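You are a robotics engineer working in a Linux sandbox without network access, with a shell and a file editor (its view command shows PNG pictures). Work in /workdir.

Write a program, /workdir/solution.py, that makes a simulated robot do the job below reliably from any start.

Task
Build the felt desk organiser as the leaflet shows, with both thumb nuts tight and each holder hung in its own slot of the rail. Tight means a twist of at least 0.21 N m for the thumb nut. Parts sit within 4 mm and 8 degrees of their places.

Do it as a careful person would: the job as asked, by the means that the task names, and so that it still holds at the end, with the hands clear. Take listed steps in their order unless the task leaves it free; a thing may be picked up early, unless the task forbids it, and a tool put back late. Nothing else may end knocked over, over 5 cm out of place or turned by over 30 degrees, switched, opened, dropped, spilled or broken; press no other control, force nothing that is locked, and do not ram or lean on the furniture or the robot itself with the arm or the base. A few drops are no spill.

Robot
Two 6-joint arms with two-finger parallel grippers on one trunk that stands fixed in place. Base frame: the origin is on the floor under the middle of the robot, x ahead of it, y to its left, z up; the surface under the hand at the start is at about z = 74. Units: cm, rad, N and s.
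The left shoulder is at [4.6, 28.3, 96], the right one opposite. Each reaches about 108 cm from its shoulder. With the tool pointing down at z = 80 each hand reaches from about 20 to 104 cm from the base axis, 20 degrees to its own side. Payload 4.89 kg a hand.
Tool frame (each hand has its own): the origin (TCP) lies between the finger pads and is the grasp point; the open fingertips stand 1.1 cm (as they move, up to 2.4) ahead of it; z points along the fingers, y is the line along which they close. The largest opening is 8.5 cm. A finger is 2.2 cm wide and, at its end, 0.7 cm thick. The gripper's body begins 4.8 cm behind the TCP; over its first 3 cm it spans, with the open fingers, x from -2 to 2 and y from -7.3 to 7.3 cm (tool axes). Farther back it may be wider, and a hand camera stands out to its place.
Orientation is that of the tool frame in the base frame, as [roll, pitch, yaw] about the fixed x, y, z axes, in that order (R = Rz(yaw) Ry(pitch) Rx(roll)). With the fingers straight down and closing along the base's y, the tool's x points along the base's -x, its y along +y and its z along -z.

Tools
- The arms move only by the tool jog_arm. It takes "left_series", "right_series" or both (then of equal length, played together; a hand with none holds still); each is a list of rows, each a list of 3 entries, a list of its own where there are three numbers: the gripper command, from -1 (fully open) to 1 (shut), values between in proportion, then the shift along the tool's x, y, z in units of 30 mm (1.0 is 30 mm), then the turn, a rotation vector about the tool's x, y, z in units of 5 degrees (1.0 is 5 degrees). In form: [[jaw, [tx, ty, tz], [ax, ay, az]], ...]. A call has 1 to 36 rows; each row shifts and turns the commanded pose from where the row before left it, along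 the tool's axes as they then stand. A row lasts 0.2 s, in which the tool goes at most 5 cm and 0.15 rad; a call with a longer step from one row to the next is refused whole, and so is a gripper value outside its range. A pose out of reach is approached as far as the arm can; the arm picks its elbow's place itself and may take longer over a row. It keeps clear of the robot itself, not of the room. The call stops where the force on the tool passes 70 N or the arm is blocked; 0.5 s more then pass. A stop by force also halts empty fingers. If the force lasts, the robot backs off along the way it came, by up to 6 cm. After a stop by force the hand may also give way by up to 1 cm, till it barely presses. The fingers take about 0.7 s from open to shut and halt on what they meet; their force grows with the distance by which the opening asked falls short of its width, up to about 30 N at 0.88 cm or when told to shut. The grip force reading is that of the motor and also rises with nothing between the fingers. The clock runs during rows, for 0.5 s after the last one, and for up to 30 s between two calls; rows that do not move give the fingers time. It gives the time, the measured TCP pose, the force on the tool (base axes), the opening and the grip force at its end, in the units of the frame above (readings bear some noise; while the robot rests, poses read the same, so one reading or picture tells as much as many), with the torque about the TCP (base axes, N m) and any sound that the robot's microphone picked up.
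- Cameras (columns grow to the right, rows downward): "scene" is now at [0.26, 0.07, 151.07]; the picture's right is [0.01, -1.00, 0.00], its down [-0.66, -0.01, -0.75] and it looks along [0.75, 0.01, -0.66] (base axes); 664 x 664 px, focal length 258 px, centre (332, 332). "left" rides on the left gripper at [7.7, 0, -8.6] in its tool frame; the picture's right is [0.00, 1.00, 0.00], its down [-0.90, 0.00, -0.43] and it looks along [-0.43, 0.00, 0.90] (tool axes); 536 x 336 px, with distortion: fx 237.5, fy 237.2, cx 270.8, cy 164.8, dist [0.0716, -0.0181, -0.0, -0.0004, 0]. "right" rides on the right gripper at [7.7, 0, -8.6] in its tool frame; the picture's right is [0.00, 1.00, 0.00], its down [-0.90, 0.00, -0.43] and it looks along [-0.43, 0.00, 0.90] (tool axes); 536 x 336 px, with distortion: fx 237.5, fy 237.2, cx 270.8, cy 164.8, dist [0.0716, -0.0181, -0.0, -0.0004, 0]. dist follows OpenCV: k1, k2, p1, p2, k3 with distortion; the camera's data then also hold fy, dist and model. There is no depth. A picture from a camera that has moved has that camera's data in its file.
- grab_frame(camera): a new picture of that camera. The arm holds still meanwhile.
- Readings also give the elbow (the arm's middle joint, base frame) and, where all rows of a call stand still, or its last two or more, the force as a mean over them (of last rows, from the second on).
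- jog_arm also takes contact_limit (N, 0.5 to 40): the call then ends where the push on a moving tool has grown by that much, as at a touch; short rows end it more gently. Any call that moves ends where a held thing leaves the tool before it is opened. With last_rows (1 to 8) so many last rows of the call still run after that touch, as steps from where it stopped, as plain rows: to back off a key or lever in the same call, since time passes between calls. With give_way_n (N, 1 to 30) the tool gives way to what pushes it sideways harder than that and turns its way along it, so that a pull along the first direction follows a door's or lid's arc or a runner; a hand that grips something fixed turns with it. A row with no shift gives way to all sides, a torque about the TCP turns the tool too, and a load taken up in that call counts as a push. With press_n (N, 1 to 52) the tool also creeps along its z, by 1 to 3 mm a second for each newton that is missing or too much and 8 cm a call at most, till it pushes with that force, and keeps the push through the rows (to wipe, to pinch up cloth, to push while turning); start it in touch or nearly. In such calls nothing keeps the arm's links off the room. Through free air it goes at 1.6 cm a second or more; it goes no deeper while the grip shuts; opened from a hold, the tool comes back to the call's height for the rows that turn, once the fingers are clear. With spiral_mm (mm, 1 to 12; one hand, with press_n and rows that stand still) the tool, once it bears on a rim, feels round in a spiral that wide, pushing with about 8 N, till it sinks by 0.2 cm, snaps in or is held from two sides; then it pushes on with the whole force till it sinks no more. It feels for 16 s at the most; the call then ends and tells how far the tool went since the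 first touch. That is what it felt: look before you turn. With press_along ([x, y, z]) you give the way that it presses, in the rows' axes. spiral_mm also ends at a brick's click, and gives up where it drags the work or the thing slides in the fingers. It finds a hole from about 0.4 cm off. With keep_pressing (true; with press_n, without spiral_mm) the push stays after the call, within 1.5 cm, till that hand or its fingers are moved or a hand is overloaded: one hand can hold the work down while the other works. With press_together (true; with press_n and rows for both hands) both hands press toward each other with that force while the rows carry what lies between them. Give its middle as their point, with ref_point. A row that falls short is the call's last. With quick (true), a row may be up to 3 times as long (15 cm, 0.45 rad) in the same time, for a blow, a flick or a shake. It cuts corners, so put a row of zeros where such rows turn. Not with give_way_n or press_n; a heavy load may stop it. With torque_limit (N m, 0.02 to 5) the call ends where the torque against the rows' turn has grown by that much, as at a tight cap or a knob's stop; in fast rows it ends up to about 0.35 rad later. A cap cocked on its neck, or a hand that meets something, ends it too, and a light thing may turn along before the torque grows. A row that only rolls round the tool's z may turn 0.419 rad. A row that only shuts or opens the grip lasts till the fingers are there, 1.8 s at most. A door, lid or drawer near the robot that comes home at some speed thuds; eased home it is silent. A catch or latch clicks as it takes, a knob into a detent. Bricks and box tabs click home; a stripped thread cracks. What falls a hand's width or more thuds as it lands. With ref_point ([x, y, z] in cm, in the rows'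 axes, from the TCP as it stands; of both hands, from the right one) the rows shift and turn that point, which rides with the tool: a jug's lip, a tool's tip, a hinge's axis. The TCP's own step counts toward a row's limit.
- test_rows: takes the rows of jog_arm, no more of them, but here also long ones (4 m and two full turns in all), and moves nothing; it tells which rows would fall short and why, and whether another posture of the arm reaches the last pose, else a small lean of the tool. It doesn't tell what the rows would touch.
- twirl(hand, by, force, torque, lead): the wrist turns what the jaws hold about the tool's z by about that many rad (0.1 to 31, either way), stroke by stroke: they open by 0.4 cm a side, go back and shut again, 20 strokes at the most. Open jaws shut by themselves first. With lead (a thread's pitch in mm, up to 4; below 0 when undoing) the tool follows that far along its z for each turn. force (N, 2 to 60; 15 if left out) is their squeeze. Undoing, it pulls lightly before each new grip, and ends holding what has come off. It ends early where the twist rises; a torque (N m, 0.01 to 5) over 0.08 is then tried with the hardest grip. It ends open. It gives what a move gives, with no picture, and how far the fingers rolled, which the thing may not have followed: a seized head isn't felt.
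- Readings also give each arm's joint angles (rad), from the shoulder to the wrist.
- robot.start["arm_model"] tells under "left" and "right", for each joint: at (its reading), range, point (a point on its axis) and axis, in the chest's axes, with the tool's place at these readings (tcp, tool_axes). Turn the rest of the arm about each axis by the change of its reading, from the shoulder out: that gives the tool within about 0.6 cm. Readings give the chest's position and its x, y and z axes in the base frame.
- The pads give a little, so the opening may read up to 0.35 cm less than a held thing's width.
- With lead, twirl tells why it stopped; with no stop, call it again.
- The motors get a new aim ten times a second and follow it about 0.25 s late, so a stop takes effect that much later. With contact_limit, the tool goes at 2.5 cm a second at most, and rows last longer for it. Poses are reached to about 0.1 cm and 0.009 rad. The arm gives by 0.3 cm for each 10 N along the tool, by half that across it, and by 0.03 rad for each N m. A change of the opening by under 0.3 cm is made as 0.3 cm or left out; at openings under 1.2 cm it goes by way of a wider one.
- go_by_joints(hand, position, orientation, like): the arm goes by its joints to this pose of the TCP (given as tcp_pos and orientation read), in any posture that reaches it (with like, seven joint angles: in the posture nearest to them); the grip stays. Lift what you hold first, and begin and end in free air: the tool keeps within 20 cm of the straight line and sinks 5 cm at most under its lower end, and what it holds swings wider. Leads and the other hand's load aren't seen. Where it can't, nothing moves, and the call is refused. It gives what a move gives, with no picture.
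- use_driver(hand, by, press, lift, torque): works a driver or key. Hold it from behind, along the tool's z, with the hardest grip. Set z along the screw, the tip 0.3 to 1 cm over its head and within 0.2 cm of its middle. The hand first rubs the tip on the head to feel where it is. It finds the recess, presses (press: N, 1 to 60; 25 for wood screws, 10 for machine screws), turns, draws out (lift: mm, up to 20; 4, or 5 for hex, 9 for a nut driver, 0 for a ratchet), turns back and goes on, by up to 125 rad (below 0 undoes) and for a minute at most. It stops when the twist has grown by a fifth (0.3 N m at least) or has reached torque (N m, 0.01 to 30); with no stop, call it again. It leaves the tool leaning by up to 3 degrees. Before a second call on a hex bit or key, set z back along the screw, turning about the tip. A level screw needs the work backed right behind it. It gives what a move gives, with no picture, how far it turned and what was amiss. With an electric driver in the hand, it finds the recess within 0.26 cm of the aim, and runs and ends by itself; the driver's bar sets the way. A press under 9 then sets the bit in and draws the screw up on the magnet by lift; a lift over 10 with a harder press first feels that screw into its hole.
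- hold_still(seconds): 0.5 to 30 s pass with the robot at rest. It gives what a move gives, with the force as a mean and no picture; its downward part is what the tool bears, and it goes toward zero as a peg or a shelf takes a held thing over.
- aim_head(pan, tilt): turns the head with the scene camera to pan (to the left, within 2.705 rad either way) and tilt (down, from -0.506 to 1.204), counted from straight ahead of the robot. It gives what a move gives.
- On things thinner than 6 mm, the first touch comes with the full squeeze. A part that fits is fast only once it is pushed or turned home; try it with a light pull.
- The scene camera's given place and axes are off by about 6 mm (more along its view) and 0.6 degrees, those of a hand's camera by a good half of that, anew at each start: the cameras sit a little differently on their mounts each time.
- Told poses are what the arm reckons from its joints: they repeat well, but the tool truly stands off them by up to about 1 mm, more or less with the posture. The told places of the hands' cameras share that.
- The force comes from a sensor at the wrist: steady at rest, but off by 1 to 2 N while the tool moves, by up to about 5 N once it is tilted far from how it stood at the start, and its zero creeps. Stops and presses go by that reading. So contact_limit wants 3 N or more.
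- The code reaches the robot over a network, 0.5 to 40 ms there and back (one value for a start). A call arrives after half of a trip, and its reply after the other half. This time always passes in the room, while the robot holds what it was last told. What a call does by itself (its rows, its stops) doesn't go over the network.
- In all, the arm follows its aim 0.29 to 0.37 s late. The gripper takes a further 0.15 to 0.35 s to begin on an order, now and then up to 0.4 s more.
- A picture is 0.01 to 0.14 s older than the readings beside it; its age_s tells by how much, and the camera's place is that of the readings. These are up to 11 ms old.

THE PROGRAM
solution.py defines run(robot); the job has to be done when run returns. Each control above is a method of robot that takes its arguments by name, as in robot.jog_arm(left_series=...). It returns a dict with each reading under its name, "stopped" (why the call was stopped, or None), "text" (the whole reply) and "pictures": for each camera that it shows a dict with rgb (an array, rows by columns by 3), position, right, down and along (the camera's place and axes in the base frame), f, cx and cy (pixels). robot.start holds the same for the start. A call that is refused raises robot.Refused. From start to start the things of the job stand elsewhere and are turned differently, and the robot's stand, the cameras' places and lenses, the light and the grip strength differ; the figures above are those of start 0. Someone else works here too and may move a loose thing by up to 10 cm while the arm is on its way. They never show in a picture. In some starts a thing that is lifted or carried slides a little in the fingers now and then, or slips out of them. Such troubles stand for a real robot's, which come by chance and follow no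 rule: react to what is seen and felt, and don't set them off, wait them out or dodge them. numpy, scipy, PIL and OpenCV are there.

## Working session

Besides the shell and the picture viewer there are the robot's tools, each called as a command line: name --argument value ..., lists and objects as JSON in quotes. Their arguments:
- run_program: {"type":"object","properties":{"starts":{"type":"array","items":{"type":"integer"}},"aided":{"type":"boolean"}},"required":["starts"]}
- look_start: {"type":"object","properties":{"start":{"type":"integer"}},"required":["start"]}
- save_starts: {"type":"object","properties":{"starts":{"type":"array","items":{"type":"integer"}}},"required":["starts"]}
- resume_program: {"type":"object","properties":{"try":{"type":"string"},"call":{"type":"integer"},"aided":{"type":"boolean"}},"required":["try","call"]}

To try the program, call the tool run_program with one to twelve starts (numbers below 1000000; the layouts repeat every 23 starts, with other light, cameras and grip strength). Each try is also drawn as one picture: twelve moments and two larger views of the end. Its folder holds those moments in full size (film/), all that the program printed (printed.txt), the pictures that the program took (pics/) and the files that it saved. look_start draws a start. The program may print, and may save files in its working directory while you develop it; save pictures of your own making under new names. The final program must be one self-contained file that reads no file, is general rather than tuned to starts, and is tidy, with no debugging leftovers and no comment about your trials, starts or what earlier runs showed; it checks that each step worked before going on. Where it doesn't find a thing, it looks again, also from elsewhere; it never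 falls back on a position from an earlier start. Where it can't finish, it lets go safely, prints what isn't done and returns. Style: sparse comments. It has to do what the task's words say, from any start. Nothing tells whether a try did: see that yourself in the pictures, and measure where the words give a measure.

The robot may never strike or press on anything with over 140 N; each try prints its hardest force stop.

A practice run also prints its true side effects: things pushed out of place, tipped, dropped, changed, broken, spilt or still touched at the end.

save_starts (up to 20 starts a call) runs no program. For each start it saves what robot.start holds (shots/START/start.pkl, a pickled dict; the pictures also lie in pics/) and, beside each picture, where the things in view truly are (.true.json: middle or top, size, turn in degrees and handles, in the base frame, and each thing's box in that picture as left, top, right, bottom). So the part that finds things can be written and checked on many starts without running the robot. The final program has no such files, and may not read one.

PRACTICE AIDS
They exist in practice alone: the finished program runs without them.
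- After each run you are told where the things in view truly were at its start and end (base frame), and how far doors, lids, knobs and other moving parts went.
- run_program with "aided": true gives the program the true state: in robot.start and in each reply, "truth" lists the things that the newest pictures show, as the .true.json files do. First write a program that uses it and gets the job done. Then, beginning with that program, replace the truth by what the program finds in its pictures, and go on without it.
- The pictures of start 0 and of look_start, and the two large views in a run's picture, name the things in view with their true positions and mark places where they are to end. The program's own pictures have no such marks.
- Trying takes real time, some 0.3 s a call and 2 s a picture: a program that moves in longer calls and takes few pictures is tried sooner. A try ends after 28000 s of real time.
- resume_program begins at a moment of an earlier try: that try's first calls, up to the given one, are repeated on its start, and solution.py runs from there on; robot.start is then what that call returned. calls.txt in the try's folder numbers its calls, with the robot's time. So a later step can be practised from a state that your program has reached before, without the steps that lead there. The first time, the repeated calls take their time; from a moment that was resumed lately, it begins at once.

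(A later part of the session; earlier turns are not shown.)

```bash
cd /workdir; cat dev/src/d_motion* dev/src/f_handling* | head -c 29000
```

```text
# Moving

CAMERA = pose((7.69, 0, -8.62), np.array([[0, 1, 0], [-0.9028, 0, -0.4301], [-0.4301, 0, 0.9028]]).T)
TOP = Solids.boxes([(40, 140, -150, 150, TABLE - 10, TABLE)])
LINKS = np.array([[0, 0, 6, 4.2], [0, 0, 6, 4.2], [0, 0, 7, 4.4], [0, 0, 19.6, 5.2]])
REACH = 80.6
RISES = (0, 3, 6, 10, 15, 21, 28)
BULGES = [(0, 0, 0), (-10, 0, 0), (-20, 0, 0), (-12, 14, 0), (-12, -14, 0), (-32, 0, 0), (6, 0, 0)]


class Trouble(Exception):
    """A step did not work; it may be tried again."""


class NoWay(Trouble):
    """There is no clear path or no grasp."""


class Lost(Trouble):
    """A part is not where it was believed to be."""

    def __init__(self, part, how):
        super().__init__(f"the {part.name} {how}")
        part.lost = True


class Arm:
    def __init__(self, name):
        self.name, self.side = name, 1 if name == "left" else -1
        self.shoulder = np.array([6.0, 42.0 * self.side, 96.0])
        self.home = pose((50, 42 * self.side, 110), DOWN)
        self.camera, self.width, self.asked = Camera(), 8.5, 8.5
        self.T = self.aim = self.load = self.free_load = self.part = self.hold = self.span = None
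        self.shunned = []

    def joints(self, T):
        """The arm's plane (radial, normal), the middle wrist axis, and the wrist's root from the shoulder."""
        wrist = T[..., :3, 3] - 24.22 * T[..., :3, 2] - self.shoulder
        span = np.maximum(np.hypot(wrist[..., 0], wrist[..., 1]), 13.4)
        heading = np.arctan2(wrist[..., 1], wrist[..., 0]) + self.side * np.arcsin(13.36 / span)
        radial = np.stack([np.cos(heading), np.sin(heading), 0 * heading], -1)
        normal = np.cross(Z, radial)
        axis = np.cross(T[..., :3, 2], normal)
        return radial, normal, axis, wrist - 9.98 * unit(axis)

    def posture(self, T):
        """How far the arm is stretched, the roll of its last joint, and whether it can take the pose."""
        radial, normal, axis, root = self.joints(T)
        stretch = np.hypot(dot(root, radial), root[..., 2])
        roll = np.arctan2(dot(T[..., :3, 1], axis), -dot(T[..., :3, 0], axis))
        lean = self.side * dot(T[..., :3, 2], normal)
        ok = (stretch < REACH) & (dot(root, radial) > 15) & (abs(roll) < 2.97) & (lean < 0.8) & (lean > -0.94)
        return stretch, roll, ok

    def links(self, T):
        radial, normal, axis, root = self.joints(T)
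        axis, out = unit(axis), dot(root, radial)
        stretch = np.clip(np.hypot(out, root[..., 2]), 5, 81.6)
        rise = np.arctan2(root[..., 2], out) + np.arccos((42.5 ** 2 + stretch ** 2 - 39.2 ** 2) / (85 * stretch))
        elbow = 42.5 * (np.cos(rise)[..., None] * radial + np.sin(rise)[..., None] * Z) - 0.7 * self.side * normal
        end = root + 12.66 * self.side * normal
        parts = [(T[..., :3, 3] - 20 * T[..., :3, 2] - self.shoulder, T[..., :3, 2], axis),
                 (root + 4 * axis, axis, normal), (root + 7 * self.side * normal, normal, axis),
                 ((end + elbow) / 2, unit(end - elbow), normal)]
        return Solids(np.stack([pose(self.shoulder + p, np.stack([x, np.cross(z, x), z], -1))
                                for p, z, x in parts], -3), LINKS)

    def solids(self, T=None, loaded=True):
        T = self.T if T is None else T
        solids = self.links(T) + hand_solids(self.width).at(T)
        return solids + self.part.shape.solids.at(T @ self.hold) if self.part and loaded else solids

    def grip(self, part, grasp, width):
        self.part, self.hold, self.span, part.shots = part, inv(grasp), width, []
        if width < 1:
            part.form = SQUEEZED.get(part.name, part.shape)

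    def release(self):
        part, self.part = self.part, None
        if part:
            part.form = part.shape
        return part

    def is_home(self):
        return apart(self.T, self.home)[0] < 3

    def can_follow(self, path):
        _, roll, ok = self.posture(path)
        return ok[1:].all() and abs(np.diff(roll)).max() < 1

    def swing(self, A, B, long_way, bulge):
        """A path from A to B that turns about the vertical and keeps within reach."""
        x, y, z, w = Rotation.from_matrix(B[:3, :3] @ A[:3, :3].T).as_quat()
        yaw = (2 * np.arctan2(z, w) + np.pi) % (2 * np.pi) - np.pi
        yaw -= long_way * np.sign(yaw) * 2 * np.pi
        lean = rotvec(rot(-yaw * Z) @ B[:3, :3] @ A[:3, :3].T)
        t = np.linspace(0, 1, 4 + int((apart(A, B)[0] + 2 * norm(bulge)) / 1.6 + 12 * (abs(yaw) + norm(lean))))[:, None]
        path = pose(A[:3, 3] * (1 - t) + B[:3, 3] * t + np.sin(np.pi * t) * bulge,
                    rot(t * yaw * Z) @ rot(t * lean) @ A[:3, :3])
        path[1:-1] = self.pulled_in(path[1:-1], max(REACH - 1.5, *self.posture(np.array([A, B]))[0]))
        return path

    def pulled_in(self, T, limit=REACH - 0.7):
        for _ in range(3):
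            T = pose(-self.joints(T)[0] * np.maximum(self.posture(T)[0] - limit, 0)[..., None]) @ T
        return T

    def options(self, goal, hazard):
        """Shapes of a path as (margin, rise, fall, long way round, bulge): short ones that carry safely come first."""
        plain = np.array([(*heights, *bulge) for *heights, bulge in product(RISES, RISES, (0, 1), BULGES)])
        odd = np.c_[RNG.choice(RISES[:6], (1200, 2), p=(0.3, 0.25, 0.15, 0.1, 0.1, 0.1)), RNG.random(1200) < 0.2,
                    RNG.normal((0, 0, 2), (11, 12, 5), (1200, 3))]
        shapes = np.vstack([plain, odd])
        rise, fall, bulge = shapes[:, :1, None] * Z, shapes[:, 1:2, None] * Z, shapes[:, None, 3:]
        cost = shapes[:, :3] @ (1, 1, 25) + 1.2 * norm(shapes[:, 3:], axis=1)
        if self.part:
            a, b = place(np.array([self.T, goal]) @ self.hold, self.part.shape.middle)
            t = np.linspace(0, 1, 16)[:, None]
            across = (a + rise) * (1 - t) + (b + fall) * t + np.sin(np.pi * t) * bulge
            cost += 15 * hazard(self.part, np.concatenate([a + rise * t[::3], across, b + fall * t[::-3]], 1))
        else:
            cost[len(plain):] += 200
        for i in np.argsort(np.r_[cost, cost + 90]):
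            *heights, x, y, z = shapes[i % len(shapes)]
            yield 1.8 if i < len(shapes) else 0.8, *heights, np.array([x, y, z])

    def routes(self, goal, obstacles, hazard):
        """Clear paths to the goal as their legs: up, across and down."""
        start_gap, goal_gap = self.solids(np.array([self.T, goal])).gap(obstacles)
        known = {}

        def upright(T, rise, gap):
            if (id(T), rise) not in known:
                path = straight(T, self.pulled_in(pose(rise * Z) @ T) if rise else T)
                clear = self.can_follow(path) and self.solids(path).gap(obstacles).min() > min(gap - 0.12, 0.8)
                known[id(T), rise] = path if clear or not rise else None
            return known[id(T), rise]

        for margin, first, last, long_way, bulge in self.options(goal, hazard):
            up, down = upright(self.T, first, start_gap), upright(goal, last, goal_gap)
            if up is None or down is None:
                continue
            path = self.swing(up[-1], down[-1], long_way, bulge)
            steps = np.arange(len(path))
            needed = np.minimum(margin, np.minimum(start_gap - 0.05 + 0.3 * steps + first,
                                                   goal_gap - 0.05 + 0.3 * steps[::-1] + last))
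            clear = ((self.solids(path[::n]).gap(obstacles) > needed[::n]).all() for n in (5, 1))
            if self.can_follow(path) and all(clear):
                yield [leg for leg, wanted in ((up, first), (path, True), (down[::-1], last)) if wanted]

    def rows(self, poses):
        steps = inv(poses[:-1]) @ poses[1:]
        return [[1 - self.asked / 4.25, (T[:3, 3] / 3).tolist(), (np.degrees(rotvec(T)) / 5).tolist()] for T in steps]


def timed(start, legs, pace):
    """A pose for each row along the legs, each leg eased at both ends; pace is in cm a row."""
    poses = [start[None]]
    for leg in legs:
        leg = np.concatenate([poses[-1][-1:], leg[1:]])
        distance, angle = apart(leg[:-1], leg[1:])
        done = np.r_[0, np.cumsum(np.maximum(distance / pace, angle / min(7.5, 2.5 * pace)) + 1e-6)]
        t = np.linspace(0, 1, int(1.4 * done[-1]) + 2)[1:]
        at = np.interp((t - 0.4 * np.sin(2 * np.pi * t) / (2 * np.pi)) * done[-1], done, np.arange(len(leg)))
        i = np.minimum(at.astype(int), len(leg) - 2)
        poses.append(between(leg[i], leg[i + 1], at - i))
    return np.concatenate(poses)


class Workbench:
    """The robot and what it believes about the things on the table."""

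    def __init__(self, robot):
        self.robot = robot
        self.left, self.right = self.arms = Arm("left"), Arm("right")
        self.parts = {name: Thing(name, shape) for name, shape in SHAPES.items()}
        self.base = self.parts["base"]
        self.fixtures, self.table, self.bare, self.misses = [], None, None, 0
        self.read(robot.start, True)

    def other(self, arm):
        return self.right if arm is self.left else self.left

    def free_arms(self):
        return [arm for arm in self.arms if not arm.part]

    def things(self, *but):
        """Everything with a known pose; what is mounted counts as part of the base."""
        return [t for t in self.fixtures + list(self.parts.values())
                if not t.lost and t not in but and t not in self.base.mounted]

    def holder(self, part):
        return next((arm for arm in self.arms if arm.part is part), None)

    def sought(self):
        return [part for part in self.parts.values() if part.lost and part.searches < 2]

    def haze(self):
        """The space just over the table in which the parts that are sought may lie."""
        spots = [part.centre() for part in self.sought() if part.T is not None]
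        return Solids.boxes([(x - 13, x + 13, y - 13, y + 13, TABLE, TABLE + 6) for x, y, _ in spots])

    def obstacles(self, arm):
        frame = [self.base] if self.base.lost and self.base.T is not None else []
        haze = self.haze() if arm.solids().gap(self.haze()) > 0.8 else NOTHING
        return TOP + haze + solids_of(self.things(arm.part) + frame) + self.other(arm).solids(loaded=False)

    def room(self, points):
        """How far points are from the table's edge."""
        cells = np.clip(((points[..., :2] - CORNER[:2]) / CELL).round().astype(int), 0, CELLS[:2] - 1)
        return self.bare[cells[..., 0], cells[..., 1]]

    def hazard(self, part, paths):
        """The length of each path, weighted by how easily the part would leave the table if it fell there."""
        room = np.minimum(self.room(paths), 100 - paths[..., 0])
        scatter = 1.5 + (0.45 if part.shape is NUT else 0.25) * np.maximum(paths[..., 2] - TABLE, 0)
        chance = 0.02 + np.exp(-room / scatter)
        return dot(norm(np.diff(paths, axis=-2), axis=-1), chance[..., 1:] + chance[..., :-1]) / 2

    def read(self, reply, anew=False):
        """Takes in a reply. After a stop the robot aims at the pose that it has."""
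        for arm in self.arms:
            R = Rotation.from_euler("xyz", reply[arm.name + "_orientation"]).as_matrix()
            arm.T, arm.width = pose(reply[arm.name + "_tcp_pos"], R), reply[arm.name + "_opening"]
            arm.load = np.r_[reply[arm.name + "_ft_force"], reply[arm.name + "_moment"]]
            if anew or reply["stopped"]:
                arm.aim = arm.T
            if arm.part:
                arm.part.T = arm.T @ arm.hold
        for arm in self.arms:
            if arm.part and arm.width < arm.asked + 0.07:
                raise Lost(arm.release(), f"slipped out of the {arm.name} hand")
        return reply

    def jog(self, paths, **limits):
        """Moves one or both arms by the steps between poses, and tells why they were stopped."""
        for i in range(0, max(map(len, paths.values())) - 1, 36):
            pieces = {arm: path[i:i + 37] for arm, path in paths.items()}
            reply = self.robot.jog_arm(**{arm.name + "_series": arm.rows(p) for arm, p in pieces.items()}, **limits)
            for arm, piece in pieces.items():
                arm.aim = arm.aim @ inv(piece[0]) @ piece[-1]
            if self.read(reply)["stopped"]:
                return reply["stopped"]
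            for arm in paths:
                distance, angle = apart(arm.aim, arm.T)
                if distance > 1.5 or angle > 5:
                    orientation = Rotation.from_matrix(arm.T[:3, :3]).as_euler("xyz")
                    self.read(self.robot.go_by_joints(hand=arm.name, position=arm.T[:3, 3].tolist(),
                                                      orientation=orientation.tolist()), True)
                    return "it fell short"
        return None

    def glide(self, arm, goal, pace=1.5, **limits):
        return self.jog({arm: timed(arm.T, [straight(arm.T, goal)], pace)}, **limits)

    def feel(self, arm):
        """The steady force and moment on the hand."""
        self.read(self.robot.hold_still(seconds=1.0))
        return arm.load

    def jaws(self, arm, width):
        arm.asked = float(np.clip(width, 0, 8.5))
        self.jog({arm: np.array([arm.T, arm.T])})

    def find_way(self, arm, goal, tries):
        """A path that is clear of the things and that the robot says it can follow, or None."""
        for legs in islice(arm.routes(goal, self.obstacles(arm), self.hazard), tries):
            path = timed(arm.aim, legs, 3.2 if arm.part else 4.4)
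            rows = arm.rows(path[np.linspace(0, len(path) - 1, min(len(path), 37)).astype(int)])
            if "fall short" not in self.robot.test_rows(**{arm.name + "_series": rows})["text"]:
                return path
        return None

    def travel(self, arm, goal, insist=True):
        distance, angle = apart(arm.T, goal)
        if distance < 0.5 and angle < 1.5:
            return
        other, path = self.other(arm), self.find_way(arm, goal, 25 if insist else 4)
        for idle in (other, arm):
            if path is None and insist and not idle.part and goal is not idle.home and not idle.is_home():
                with suppress(NoWay):
                    self.travel(idle, idle.home, goal is not arm.home)
                path = self.find_way(arm, goal, 25)
        stopped = "it has no clear way" if path is None else self.jog({arm: path})
        if stopped:
            arm.shunned += [goal] * insist
            raise NoWay(f"the {arm.name} arm did not get there: {stopped}")

    def withdraw(self, arm):
        self.travel(arm, arm.home)

    def make_room(self, arm):
        if not self.other(arm).part:
            self.withdraw(self.other(arm))


# Handling

NEVER, BACK, SPARE = np.inf, 5.0, 0.8
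MEETING = np.array([66.0, 0.0, 100.0])
LEANS = pose(R=about(X, np.array([0, -9, 9])))


def strain(arm, tools):
    stretch, roll, ok = arm.posture(tools)
    cost = 2.5 * (1 + tools[..., 2, 2]) + 1.5 * ramp(stretch, REACH - 3, REACH) + ramp(abs(roll), 2.5, 2.97)
    for T in arm.shunned:
        alike = ramp(dot(tools[..., :3, :3], T[:3, :3]).sum(-1), 2.6, 3)
        cost += 4 * alike * (norm(tools[..., :3, 3] - T[:3, 3], axis=-1) < 11)
    return np.where(ok & (tools[..., 2, 2] < 0.3), cost, NEVER)


def effort(arm, grasps, way, obstacles, cost=0.0, lean=LEANS[0]):
    """For each grasp, how awkward it is to take the part along a way and to reach or leave it at the way's end."""
    tools = way[:, None] @ grasps.T @ lean
    tools = np.concatenate([tools, tools[-1:] @ pose(-BACK * Z)])
    cost = cost + strain(arm, tools).max(0)
    which = np.flatnonzero(cost < NEVER)
    if len(which):
        low = grasps.hands(which, SPARE).at(tools[-2, which]).lowest() < TABLE + 0.1
        cost[which[low]], which = NEVER, which[~low]
    if len(which):
        hands = grasps.hands(which, SPARE).at(tools[:, which])
        gap = np.minimum(hands.gap(obstacles, 1.0), arm.links(tools[:, which]).gap(obstacles + TOP, 2.0) - 1).min(0)
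        cost[which] += np.where(gap > -0.3, 2.5 * ramp(gap, 1.0, 0.1) ** 2 + 24 * ramp(gap, 0.15, -0.3), NEVER)
    return cost


def lowered(T, height=3.0):
    return pose(np.outer((height, 0), Z)) @ T


def fetching(arms, part, obstacles):
    """The effort to pick a part up, by lean, arm and grasp. A small part lines itself up with a leaning hand."""
    leans = zip((0, 8, 8), LEANS[:3 if part.shape.radius < 7 else 1])
    return np.array([[effort(arm, part.shape.grasps, lowered(part.T), obstacles, fee, lean) for arm in arms]
                     for fee, lean in leans])


class Plan:
    """Finds how to get a part to one of some goals: at once, by setting it down, or from hand to hand."""

    def __init__(self, bench, part, ways, allowed=None, keep_out=None, at_once=False):
        self.bench, self.part, self.arms, self.ways = bench, part, bench.arms, ways
        self.obstacles, grasps, holder = bench.others(part), part.shape.grasps, bench.holder(part)
        if holder:
            grasps = Grasps([(grasps.T, grasps.width, grasps.poor), (inv(holder.hold)[None], [holder.span], [0.0])])
            self.start = np.full((2, len(grasps.T)), NEVER)
            self.start[self.arms.index(holder), -1] = 0
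        else:
            efforts = fetching(self.arms, part, self.obstacles)
            self.start, self.leans = efforts.min(0), dict(zip(self.arms, efforts.argmin(0)))
        self.grasps, self.keep_out = grasps, keep_out
        barred = np.where(allowed(grasps.T), 0, NEVER) if allowed else 0
        self.ends = np.array([[effort(arm, grasps, way, keep_out or self.obstacles, barred) for way in ways]
                              or [np.zeros(len(grasps.T))] for arm in self.arms])
        self.holding = np.tile(grasps.poor, (2, 1))
        if holder:
            self.holding[self.arms.index(bench.other(holder)), -1] = NEVER
        self.cost, self.step = self.best_step(keep_out is not None, at_once)

    def best_step(self, must_rest, at_once):
        """The cost of the best plan and its first step: arm, grasp, what to do, and where."""
        finish = self.ends.min(1) + self.holding
        total = self.start + finish
        a, g = np.unravel_index(total.argmin(), total.shape)
        best = NEVER if must_rest else total[a, g], (self.arms[a], g, "mount", self.ends[a, :, g].argmin())
        if at_once or best[0] < 8.5 or self.start.min() == NEVER:
            return best
        best = min(best, self.by_table(finish, must_rest), key=lambda option: option[0])
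        if best[0] > 14 and not must_rest:
            best = min(best, self.by_hand(finish), key=lambda option: option[0])
        return best

    def detour(self, spots):
        """The hazard of carrying the part to each spot and from there to its goal."""
        stops = [self.part.centre(), spots + 3 * Z] + [place(way[0], self.part.shape.middle) for way in self.ways[:1]]
        paths = [np.linspace(a, b, 9, axis=1) for a, b in zip(stops, stops[1:])]
        return sum(self.bench.hazard(self.part, path) for path in paths)

    def resting_places(self):
        shape, bench = self.part.shape, self.bench
        spots = np.c_[np.mgrid[63:92:1.5, -50:46:1.5].reshape(2, -1).T, np.full(20 * 64, TABLE)]
        crowd = self.obstacles + self.keep_out if self.keep_out else self.obstacles
        space = Solids.boxes([(0, 0, 0, 0, 0, 12)]).at(pose(spots)).gap(crowd, 9.0)
        space = np.minimum(space, bench.room(spots))
        worth = space - 0.4 * self.detour(spots) - 30 * ramp(space, min(shape.radius, 3) + 1.5, 2)
        left, right = (arm.posture(pose(spots + 5 * Z, DOWN))[0] < REACH - 3 for arm in self.arms)
        places, turns = [], about(Z, np.arange(0, 360, 30 if shape.radius < 10 else 15))
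        for zone in (left & right, left, right) * 2 + (left & right,):
            spot = spots[np.where(zone, worth, -NEVER).argmax()]
            worth[norm(spots - spot, axis=1) < 8] = -NEVER
            places.append(pose(spot, turns)[:, None] @ shape.stands)
        kinds = np.tile(np.arange(len(shape.stands)), sum(map(len, places)))
        places = np.concatenate(places).reshape(-1, 4, 4)
        ok = (shape.solids.at(places).gap(crowd) > 1.5) & (bench.room(carry(places, shape.corners)).min(1) > 1.5)
        return places[ok], kinds[ok]

    def by_table(self, finish, must_rest):
        places, kinds = self.resting_places()
        if not len(places):
            return NEVER, None
        grasps, shape = self.grasps, self.part.shape
        above = grasps.hands(slice(None), SPARE).at(shape.stands[:, None] @ grasps.T).lowest() > 0.1
        j, g = np.nonzero(above[kinds])
        at = np.full((2, len(places), len(grasps.T)), NEVER, np.float32)
        at[:, j, g] = [strain(arm, places[j] @ grasps.T[g]) for arm in self.arms]
        fee = 3 + 0.3 * (place(places, shape.weight_at)[:, 2] - TABLE) + 0.1 * self.detour(places[:, :3, 3])
        crowd = self.obstacles + self.keep_out if must_rest else self.obstacles
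        checked = set()
        while len(checked) < 500:
            stages, onward = [], finish
            for _ in range(3):
                later = fee + (at + onward[:, None]).min((0, 2))
                stages.append((onward, later))
                onward = np.minimum(finish, self.holding + (at + later[:, None]).min(1))
            via = at + later[:, None]
            total = self.start + self.holding + via.min(1)
            a, g = np.unravel_index(total.argmin(), total.shape)
            if total[a, g] == NEVER:
                break
            chain = [via[a, :, g].argmin()]
            for (onward, _), (_, later) in zip(stages[::-1], stages[-2::-1]):
                b, h = np.unravel_index((at[:, chain[-1]] + onward).argmin(), onward.shape)
                if onward[b, h] < finish[b, h]:
                    chain.append((at[b, :, h] + later).argmin())
            if checked.issuperset(chain):
                return total[a, g], (self.arms[a], g, "set down", places[chain[0]])
            for j in set(chain) - checked:
                at[:, j] = [effort(arm, grasps, lowered(places[j]), crowd) for arm in self.arms]
                checked.add(j)
        return NEVER, None

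    def by_hand(self, finish):
        grasps, shape, best = self.grasps, self.part.shape, (NEVER, None)
        R = Rotation.random(500, random_state=RNG).as_matrix()
        meetings = pose(MEETING - R @ shape.middle, R)
        for a, (giver, taker) in enumerate((self.arms, self.arms[::-1])):
            before, after = self.start[a] + self.holding[a], finish[1 - a]
            gs, hs = (i[cost[i] < NEVER] for cost in (before, after)
                      for i in [np.argsort(cost + RNG.uniform(0, 1.5, len(cost)))[:70]])
            if not len(gs) or not len(hs):
                continue
            hands = grasps.hands(hs, SPARE).at(grasps.T[hs] @ pose(np.outer((0, -2.5, -BACK), Z))[:, None])
            gaps = np.array([hands.gap(hand_solids(grasps.width[g], SPARE).at(grasps.T[g]), 1.0).min(0) for g in gs])
            pairs = before[gs, None] + after[hs] + np.where(gaps > 0.2, 2.5 * ramp(gaps, 1.0, 0.2), NEVER)
            give, take = meetings[:, None] @ grasps.T[gs], meetings[:, None] @ grasps.T[hs]
            total = 4 + pairs + 0.5 * (strain(giver, give)[:, :, None] + strain(taker, take)[:, None])
            for index in np.argsort(total, axis=None)[:3000:6]:
                m, g, h = np.unravel_index(index, total.shape)
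                if total[m, g, h] >= best[0]:
                    break
                busy = giver.links(give[m, g]) + hand_solids(grasps.width[gs[g]]).at(give[m, g])
                tools = take[m, h] @ pose(np.outer((0, -10), Z))
                reaching = taker.links(tools) + hand_solids(8.5)[-3:].at(tools)
                room = self.obstacles + TOP
                if strain(taker, tools).max() < NEVER and min(reaching.gap(busy + room).min(), busy.gap(room)) > 2:
                    best = total[m, g, h], (giver, gs[g], "hand over", (meetings[m], hs[h]))
        return best


class Handler(Lookout):
    """Takes, sets down and hands over parts."""

    def settle(self, arm, goal, within, point=(0, 0, 0)):
        """Creeps on till a point in the tool's frame is where the goal has it."""
        for _ in range(3):
            distance, angle = apart(arm.T, goal, point)
            if distance < within and angle < 6 * within:
                return
            stopped = self.glide(arm, goal, 0.6, contact_limit=8)
            if stopped:
                raise Trouble(f"the {arm.name} hand met something: {stopped}")

    def take(self, arm, part, grasp, width):
        giver = self.holder(part)
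        self.make_room(arm)
        obstacles, around = self.obstacles(arm), self.others(part) + self.other(arm).solids(loaded=False)
        tools = part.T @ grasp @ pose(np.outer((10, 8, 6.5, BACK), -Z))
        gaps = (arm.links(tools) + hand_solids(width, SPARE).at(tools)).gap(obstacles)
        self.travel(arm, tools[np.argmax(arm.posture(tools)[2] * np.minimum(gaps, 1.0))])
        way = straight(arm.T, part.T @ grasp)
        hands = {spare: hand_solids(width + spare).at(way) for spare in (3, 2, 1.4, SPARE)}
        gaps = {spare: min(h.gap(around).min(), h.lowest().min() - TABLE + 0.45, 0.5) for spare, h in hands.items()}
        self.jaws(arm, width + max(gaps, key=gaps.get))
        self.inspect(arm, part)
        self.glide(arm, part.T @ grasp @ pose(-min(BACK, apart(arm.T, part.T @ grasp)[0]) * Z))
        stopped = self.glide(arm, part.T @ grasp, 0.6, contact_limit=6)
        before = part.T
        if stopped or self.is_missing(part, self.shoot(arm)) or apart(before, part.T, part.shape.middle)[0] > 0.7:
            self.miss(arm, part, "was not where the fingers came down")
        self.settle(arm, part.T @ grasp, 0.12)
        arm.free_load = arm.load
        self.jaws(arm, width - 0.85)
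        if arm.width > width + 0.25:
            self.feel(arm)
        if not width - 0.45 < arm.width <= width + 0.25:
            self.jaws(arm, width + SPARE)
            self.miss(arm, part, "was not gripped as planned")
        if giver:
            self.let_go(giver)
        arm.grip(part, grasp, width)

    def miss(self, arm, part, how):
        arm.shunned.append(arm.T)
        self.back_off(arm)
        raise Trouble(f"the {part.name} {how}") if self.holder(part) else Lost(part, how)

    def is_hidden(self, part, shots):
        return support(part, shots, self.others(part))[1] <= 12

    def is_missing(self, part, shot):
        """Whether a shot fails to show the part, though nothing should hide it."""
        return not self.refit(part, [shot]) and not self.is_hidden(part, [shot])

    def inspect(self, arm, part):
        """Checks from just above the part that it and its neighbours are there, and lie as believed."""
        shot = self.shoot(arm)
        if self.is_missing(part, shot) and not self.holder(part):
            raise Lost(part, "is not where it was")
        for stray in self.strays(part, [shot]):
            raise Lost(stray, "is not where it was")
        if part.shots:
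            shots, others = best_shots(part, part.shots, 4) + [shot, shot], self.others(part)
            doubt = doubt_of(part)
            value, T = polish(part.shape, [part.T], shots, others, doubt is FREE)
            believed = best_fit(part.shape, [part.T], shots, others)[0][0]
            if is_new(part.shape, T, [part.T], 1.5, 20) and value > believed + 0.01:
                part.T, part.shots = T, part.shots + [shot]
                raise Trouble(f"the {part.name} lies another way round")

    def back_off(self, arm):
        goal = arm.T @ pose(-BACK * Z)
        self.glide(arm, goal if arm.posture(goal)[2] else arm.pulled_in(goal), 1.0)

    def let_go(self, arm):
        arm.release()
        self.jaws(arm, arm.span + SPARE)
        self.back_off(arm)

    def lift(self, arm):
        """Draws the held part clear of its surroundings, straight up if that is free."""
        obstacles, heights = self.obstacles(arm), np.arange(0, 24, 0.5)
        aside = about(Z, np.arange(0, 360, 30)) @ X
        best = None
        for way in [Z, -arm.T[:3, 2], *unit(aside + Z), *unit(aside + 0.2 * Z)]:
            path = pose(np.outer(heights, way)) @ arm.T
            gaps = np.where(arm.posture(path)[2], arm.solids(path).gap(obstacles), -NEVER)
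            end = np.argmax((gaps > 1.2) | (np.roll(gaps, -1) == -NEVER))
            if end == 0 and gaps[0] > 1.2:
                return
            worth = min(gaps[:end + 1].min() - min(gaps[0], 0) + 0.3, 0) + min(gaps[end] - 0.3, 0)
            if best is None or worth > best[0]:
                best = worth, path[end]
        self.draw_out(arm, best[1])

    def draw_out(self, arm, goal):
        """Pulls gently at the held part; one that sticks is put back and let go, lest it take something along."""
        start, part = arm.T, arm.part
        if self.glide(arm, goal, 0.6, contact_limit=9):
            self.glide(arm, start, 0.6, contact_limit=12)
            self.let_go(arm)
            arm.shunned.append(start)
 
```

```bash
cd /workdir; cat dev/src/d_motion* dev/src/f_handling* | tail -c +29001; cat dev/z_debug.py; cat dev/hov.py dev/hov1.py dev/hov2.py
```

```text
           raise Lost(part, "did not come free")

    def set_down(self, arm, T):
        part = arm.part
        self.travel(arm, pose(2 * Z) @ T @ inv(arm.hold))
        self.refit(part, [self.shoot(arm)])
        self.glide(arm, pose(0.6 * Z) @ T @ inv(arm.hold), 0.6, contact_limit=4)
        self.glide(arm, pose(-0.3 * Z) @ T @ inv(arm.hold), 0.12, contact_limit=4)
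        part.T = at_height(part.shape, levelled(part.shape, part.T)[0], 0)
        self.let_go(arm)
        if self.is_missing(part, self.shoot(arm)):
            raise Lost(part, "did not stay as it was set down")

    def put_aside(self, arm):
        """Sets the held part down anywhere, to be looked for afresh."""
        part = arm.part
        self.advance(Plan(self, part, [], keep_out=NOTHING))
        part.lost = True

    def advance(self, plan):
        """Does the plan's first step, short of mounting; returns the arm if the part is now ready for that."""
        if plan.cost == NEVER:
            raise NoWay(f"no way to handle the {plan.part.name}")
        (arm, g, action, where), part, grasps = plan.step, plan.part, plan.grasps
        if not arm.part:
            self.take(arm, part, grasps.T[g] @ LEANS[plan.leans[arm][g]], grasps.width[g])
            arm.hold = inv(grasps.T[g])
        if action == "mount":
            return arm
        self.lift(arm)
        if action == "set down":
            self.set_down(arm, where)
        else:
            self.withdraw(self.other(arm))
            self.travel(arm, where[0] @ inv(arm.hold))
            self.take(self.other(arm), part, grasps.T[where[1]], grasps.width[where[1]])
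        return None


# ---- development only ----
import re, pickle, traceback, time, builtins
RESUME = None
LIMIT = 1500
FORCE_PULL = False
LOG = open("log.txt", "w") if __name__ != "sol" else None
TN={'organiser base':('base',(0,-1.85,9.05)),'wide felt panel':('wide panel',(0,0,3.6)),'narrow felt panel':('narrow panel',(0,0,2.5)),'slotted rail':('rail',(0,-.38,1.2)),'top bar':('top bar',(0,0,.5)),
 'pen cup':('pen cup',(0,-1.7,3.75)),'clip dish':('clip dish',(0,-1.6,1.6)),'marker pocket':('marker pocket',(0,-1.02,2.75)),'cable hook':('cable hook',(0,-1.3,2.5)),'grooved post':('post',(.4,0,7.65)),'thumb nut':('nut',(0,0,.8))}
def r_(v, n=2): return np.round(np.asarray(v, float), n).tolist()
class Proxy:
    def __init__(s, robot): s.r, s.n, s.start, s.Refused, s.truth, s.clock = robot, 0, robot.start, robot.Refused, None, 0
    def __getattr__(s, name):
        def call(**k):
            if s.n > LIMIT: raise RuntimeError("call limit")
            o = getattr(s.r, name)(**k)
            if name == "test_rows":
                s.n += 1
                if "fall short" in o["text"]: LOG.write(f"  {s.n} TEST " + re.sub(r"(\d+, )+", "..", o["text"])[:200] + "\n")
                return o
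            s.text = o["text"]; s.n += 1; s.clock = o.get("clock", s.clock)
            if name == "grab_frame": s.truth = o.get("truth"); return o
            who = [f.name for f in traceback.extract_stack()[:-1] if f.name not in ("jog", "call", "persist", "build", "run", "w", "advance", "mount", "<module>", "glide", "_run_code")][-2:]
            hs = [h for h in ("left", "right") if h + "_series" in k or k.get("hand") == h or name == "hold_still" and o[h + "_opening"] < 8]
            LOG.write(f"  {s.n} t{s.clock:.0f} {'/'.join(who)} " + " ".join(f"{h[0]} p{r_(o[h+'_tcp_pos'])} F{r_(o[h+'_ft_force'],1)} M{r_(o[h+'_moment'])} w{o[h+'_opening']}" for h in hs)
                      + (f" STOP {o['stopped']}" if o["stopped"] else "") + (f" HEARD {o['heard']}" if o.get("heard") else "") + "\n"); LOG.flush()
            if name == "twirl": LOG.write("TWIRL " + " | ".join(l for l in o["text"].split("\n") if not l.startswith(("left_", "right_", "chest", "head"))) + "\n")
            return o
        return call
def log(*a):
    LOG.write(f"# {PROXY.n} " + " ".join(map(str, a)) + "\n"); LOG.flush()
def print(*a):
    log("PRINT", *a); builtins.print(PROXY.n, *a)
def vs_truth(part):
    out = ""
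    key = part.name.split()[-1] if part.shape in (POST, NUT) else part.name
    c = [(t, place(part.T, TN[t["name"]][1]) - t["centre"]) for t in PROXY.truth or [] if TN.get(t["name"], [0])[0] == key]
    if c:
        t, e = min(c, key=lambda x: norm(x[1]))
        out = f" err{r_(e)} yaw{np.degrees(np.arctan2(part.T[1,0],part.T[0,0])):.1f}/{t['yaw']} tilt{np.degrees(np.arccos(min(1,part.T[2,2]))):.1f}/{t['tilt']}"
    return out
def overlay(shots, things, others, centre, name, size):
    ims = []
    for shot in shots[-6:]:
        half = int(np.clip(size * 237 / norm(shot.eye - centre), 40, 170)); sc = 200 / half
        o = shot.project(np.array([centre], float))[0][0].round() - half
        im = cv2.warpAffine((255 * (shot.image / 255) ** .7).astype("uint8"), np.array([[sc, 0, -o[0] * sc], [0, sc, -o[1] * sc]], float), (400, 400), flags=cv2.INTER_CUBIC)
        for t in things:
            for f in sightings(t, [shot], others + solids_of([x for x in things if x is not t]), 1.5):
                for q, off, g in zip((f.uv - o) * sc, f.offset, f.strength):
                    cv2.circle(im, (int(q[0] * 16), int(q[1] * 16)), 16, (0, 255, 0) if g > 6 and abs(off) < .8 else (255, 0, 255), -1, cv2.LINE_AA, 4)
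        ims.append(im[::-1, ::-1] if shot.R[2, 1] > 0 else im)
    if ims: cv2.imwrite(f"ov_{PROXY.n:04d}_{name.replace(' ', '_')}.jpg", np.hstack(ims)[:, :, ::-1])
def state(s):
    return dict(n=PROXY.n, parts={n: (p.T, p.lost) for n, p in s.parts.items()}, mounted=[p.name for p in s.base.mounted], table=s.table, bare=None if s.bare is None else s.bare.astype("f2"), site=s.site, tight=[p.name for p in s.tight],
                fixtures=[(t.name, t.T, [tuple(np.c_[t.shape.corners.min(0), t.shape.corners.max(0)].ravel())]) for t in s.fixtures],
                arms=[(a.camera.error, a.camera.wood, a.asked, a.part and a.part.name, a.hold, a.span, a.T, a.width) for a in s.arms])
def record(s, kind, part, shots, **more):
    for h in shots:
        if not hasattr(h, "png"): h.png = cv2.imencode(".png", h.image.astype("uint8"))[1]
    pickle.dump(dict(state(s), part=part.name, truth=PROXY.truth, shots=[(h.told, h.png, h.focal, h.centre, h.lens, h.camera is s.right.camera, h.wood, h.arms.T, h.arms.size) for h in shots], **more), open(f"{kind}_{PROXY.n:04d}.pkl", "wb"))
SEEN, _track = [], track
def track(*a):
    r = _track(*a); SEEN.append(r[1]); return r
class Debug(Builder):
    def is_caught(s, arm, way=Z):
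        r = super().is_caught(arm, way); log("caught", r, r_(s.offset(arm.part)[0])); return r
    def is_in(s, arm, part):
        r = super().is_in(arm, part)
        if FORCE_PULL and r and part.name in SLOTS: log("PULL", part.name, s.is_caught(arm, -s.base.T[:3, 1]))
        return r
    def refit(s, part, shots, with_base=False, doubt=None):
        T0, B0 = part.T, s.base.T
        record(s, "refit", part, shots, with_base=with_base, doubt=doubt)
        SEEN.clear()
        v = super().refit(part, shots, with_base, doubt)
        extra = f" base moved {r_(s.base.T[:3,3]-B0[:3,3])} {apart(B0,s.base.T)[1]:.2f}deg{vs_truth(s.base)} off {r_(s.offset(part)[0])} {s.offset(part)[1]:.1f}" if with_base else ""
        log(f"refit {part.name} n{len(shots)} seen {r_(SEEN)} moved {r_(part.centre()-place(T0,part.shape.middle))} {apart(T0,part.T)[1]:.1f}deg{vs_truth(part)}{extra}")
        overlay(shots, [part] + [s.base] * with_base, s.others(part, *[s.base] * with_base), part.centre(), part.name, part.shape.radius + 3)
        return v
    def jog(s, paths, **k):
        r = super().jog(paths, **k)
        if r == "it fell short":
            for a, p in paths.items(): log("SHORT", a.name, r_(p[-1][:3, 3]), r_(a.T[:3, 3]), r_(a.posture(p[-1])[:2]), "")
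        return r
    def confirm(s, part, leaning=False):
        T0 = part.T
        ok = super().confirm(part, leaning)
        record(s, "confirm", part, part.shots[:8], leaning=leaning, T0=T0)
        log(f"confirm {part.name} {ok:.2f} leaning {leaning} at {r_(part.centre(),1)} merit {merit(part, part.shots[:2], s.others(part)):.2f}{vs_truth(part)}")
        overlay(part.shots[:2], [part], s.others(part), part.centre(), "c_" + part.name, part.shape.radius + 3)
        return ok
    def advance(s, plan):
        if plan.step:
            arm, g, act, _ = plan.step; T = plan.part.T @ plan.grasps.T[g]
            log(f"plan {plan.part.name} {arm.name} {act} cost {plan.cost:.1f} tool z{r_(T[:3,2])} x{r_(T[:3,0])} at {r_(plan.grasps.T[g][:3,3],1)}")
        return super().advance(plan)
    def survey(s):
        if RESUME:
            st = pickle.load(open(RESUME, "rb")); PROXY.n = 0
            for n, (T, lost) in st["parts"].items(): s.parts[n].T, s.parts[n].lost = T, lost
            s.base.mounted = [s.parts[n] for n in st["mounted"]]; s.tight = {s.parts[n] for n in st.get("tight", ["first nut", "second nut"])}
            s.fixtures = [Thing(n, {"leaflet": LEAFLET, "peg holder": PEG_HOLDER, "slotted holder": SLOTTED_HOLDER}.get(n) or fixture_shape(b), T) for n, T, b in st["fixtures"]]
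            s.table, s.bare, s.site = st["table"], st["bare"], st["site"]
            for a, (e, w, asked, part, hold, span, *_) in zip(s.arms, st["arms"]):
                a.camera.error, a.camera.wood, a.asked, a.part, a.hold, a.span = e, w, asked, s.parts.get(part), hold, span
            return
        super().survey()
        log("survey", [(t.name, r_(t.centre(), 0)) for t in s.fixtures], [r_(a.camera.error, 3) for a in s.arms])
        for p in s.parts.values(): log(f"  {p.name} {r_(p.centre(),1)} merit {merit(p, p.shots, s.others(p)):.2f}{vs_truth(p)}")
    def prepare(s):
        return True if s.base.mounted else super().prepare()
    def persist(s, step, *needed):
        def w():
            pickle.dump(state(s), open(f"st_{PROXY.n:04d}.pkl", "wb"))
            return step()
        return super().persist(w, *needed)
_Builder, _run = Builder, run
def run(robot):
    global PROXY, Builder
    PROXY, Builder = Proxy(robot), Debug
    t0, c0 = time.time(), time.process_time()
    try: _run(PROXY)
    except Exception: log(traceback.format_exc()); builtins.print(traceback.format_exc()[-900:])
    builtins.print(f"calls {PROXY.n} clock {PROXY.clock:.0f} wall {time.time()-t0:.0f} cpu {time.process_time()-c0:.0f} MB {__import__('resource').getrusage(0).ru_maxrss//1024}")
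_te = Debug.tell_ends
def _tell(s, post):
    T0 = post.T; SEEN.clear(); _te(s, post); log("tell_ends", len(post.shots), r_(SEEN), "flipped" if T0[:3,2] @ post.T[:3,2] < 0 else "kept", vs_truth(post))
    record(s, "ends", post, post.shots[:2], T0=T0)
    for z in (0, 15.3): overlay(post.shots[:2], [post], s.others(post), place(post.T, z * Z), f"ends{z:.0f}", 3)
Debug.tell_ends = _tell
import sys, glob, re, time
from rec import *
import sol
def cases(pattern):
    out=[]
    for lg in sorted(glob.glob(f'/workdir/runs/{pattern}/log.txt')):
        for l in open(lg):
            m=re.match(r'# (\d+) refit (.*?) n(\d) .*base moved.* off \[([^\]]*)\]',l)
            if m and 'err' in l:
                off=[float(x) for x in m.group(4).split(',')]
                if off[2]>1.4 and abs(off[0])<2: out.append((lg.split('/')[-2],int(m.group(1)),m.group(2)))
    return out
def rel(b,part,st):
    e=true_of(part,st['truth'])[1]-true_of(b.base,st['truth'])[1]
    return e@b.base.T[:3,:3]
from hov import *
half=int(sys.argv[1])
C=[c for c in cases('03[2568]_*')+cases('029_*') if 'panel' not in c[2] and c[2]!='rail'][half::2]
def final(b,part,shots,shake,spans):
    sol.SHAKE=np.array(shake)
    spread=b.spread(part)
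    sol.adjust([part,b.base],[spread@spread.T,SETTLED],shots,b.others(part,b.base),spans,shake=True,careful=True)
V={'now':([.06,.06,.06,.0015,.0015,.0015],(3,2,1.5,1.5)),
   '.15w':([.15,.15,.3,.003,.003,.003],(5,4,3,2,1.5,1.5)),
   '.15w5':([.15,.15,.3,.003,.003,.003],(5,3,2,1.5,1.5)),
   '.15w7':([.15,.15,.3,.003,.003,.003],(7,5,3,2,1.5,1.5)),
   '.25w':([.25,.25,.4,.005,.005,.005],(5,4,3,2,1.5,1.5)),
   '.4w':([.4,.4,.5,.008,.008,.008],(5,4,3,2,1.5,1.5)),
   'tr.3w':([.3,.3,.4,.002,.002,.002],(5,4,3,2,1.5,1.5)),
   'rot.008w':([.1,.1,.2,.008,.008,.008],(5,4,3,2,1.5,1.5)),
}
res=[]
for run,n,name in C:
    b,part,shots,st=load(f'{run}/refit_{n:04d}.pkl')
    if not b.holder(part): continue
    b.follow(b.base,np.diag(PUSHED),shots); b.follow(part,b.spread(part),shots)
    B,P=b.base.T,part.T; r={'pre':rel(b,part,st)}
    for k,(shake,spans) in V.items():
        b.base.move(B); part.T=P
        for s in shots: s.shake=np.zeros(6); s.settle()
        final(b,part,shots,shake,spans); r[k]=rel(b,part,st)
    res.append((run,n,name,r))
pickle.dump(res,open(f'hov{half}.pkl','wb'))
import pickle,numpy as np
res=sum((pickle.load(open(f'hov{h}.pkl','rb')) for h in (0,1)),[])
for kind in ('post','bar','nut','hook','pocket','dish','cup'):
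    R=[r for r in res if r[2].endswith(kind) and np.isfinite(r[3]['pre']).all()]
    print(kind,len(R))
    for k in R[0][3]:
        e=np.array([r[3][k] for r in R]); d=np.linalg.norm(e[:,:2],axis=1)
        print(f'  {k:8s} mean {e.mean(0).round(2)} sd {e.std(0).round(3)} d rms {np.sqrt((d**2).mean()):.3f} p90 {np.percentile(d,90):.2f} top {np.sort(d)[::-1][:5].round(2)}')
```

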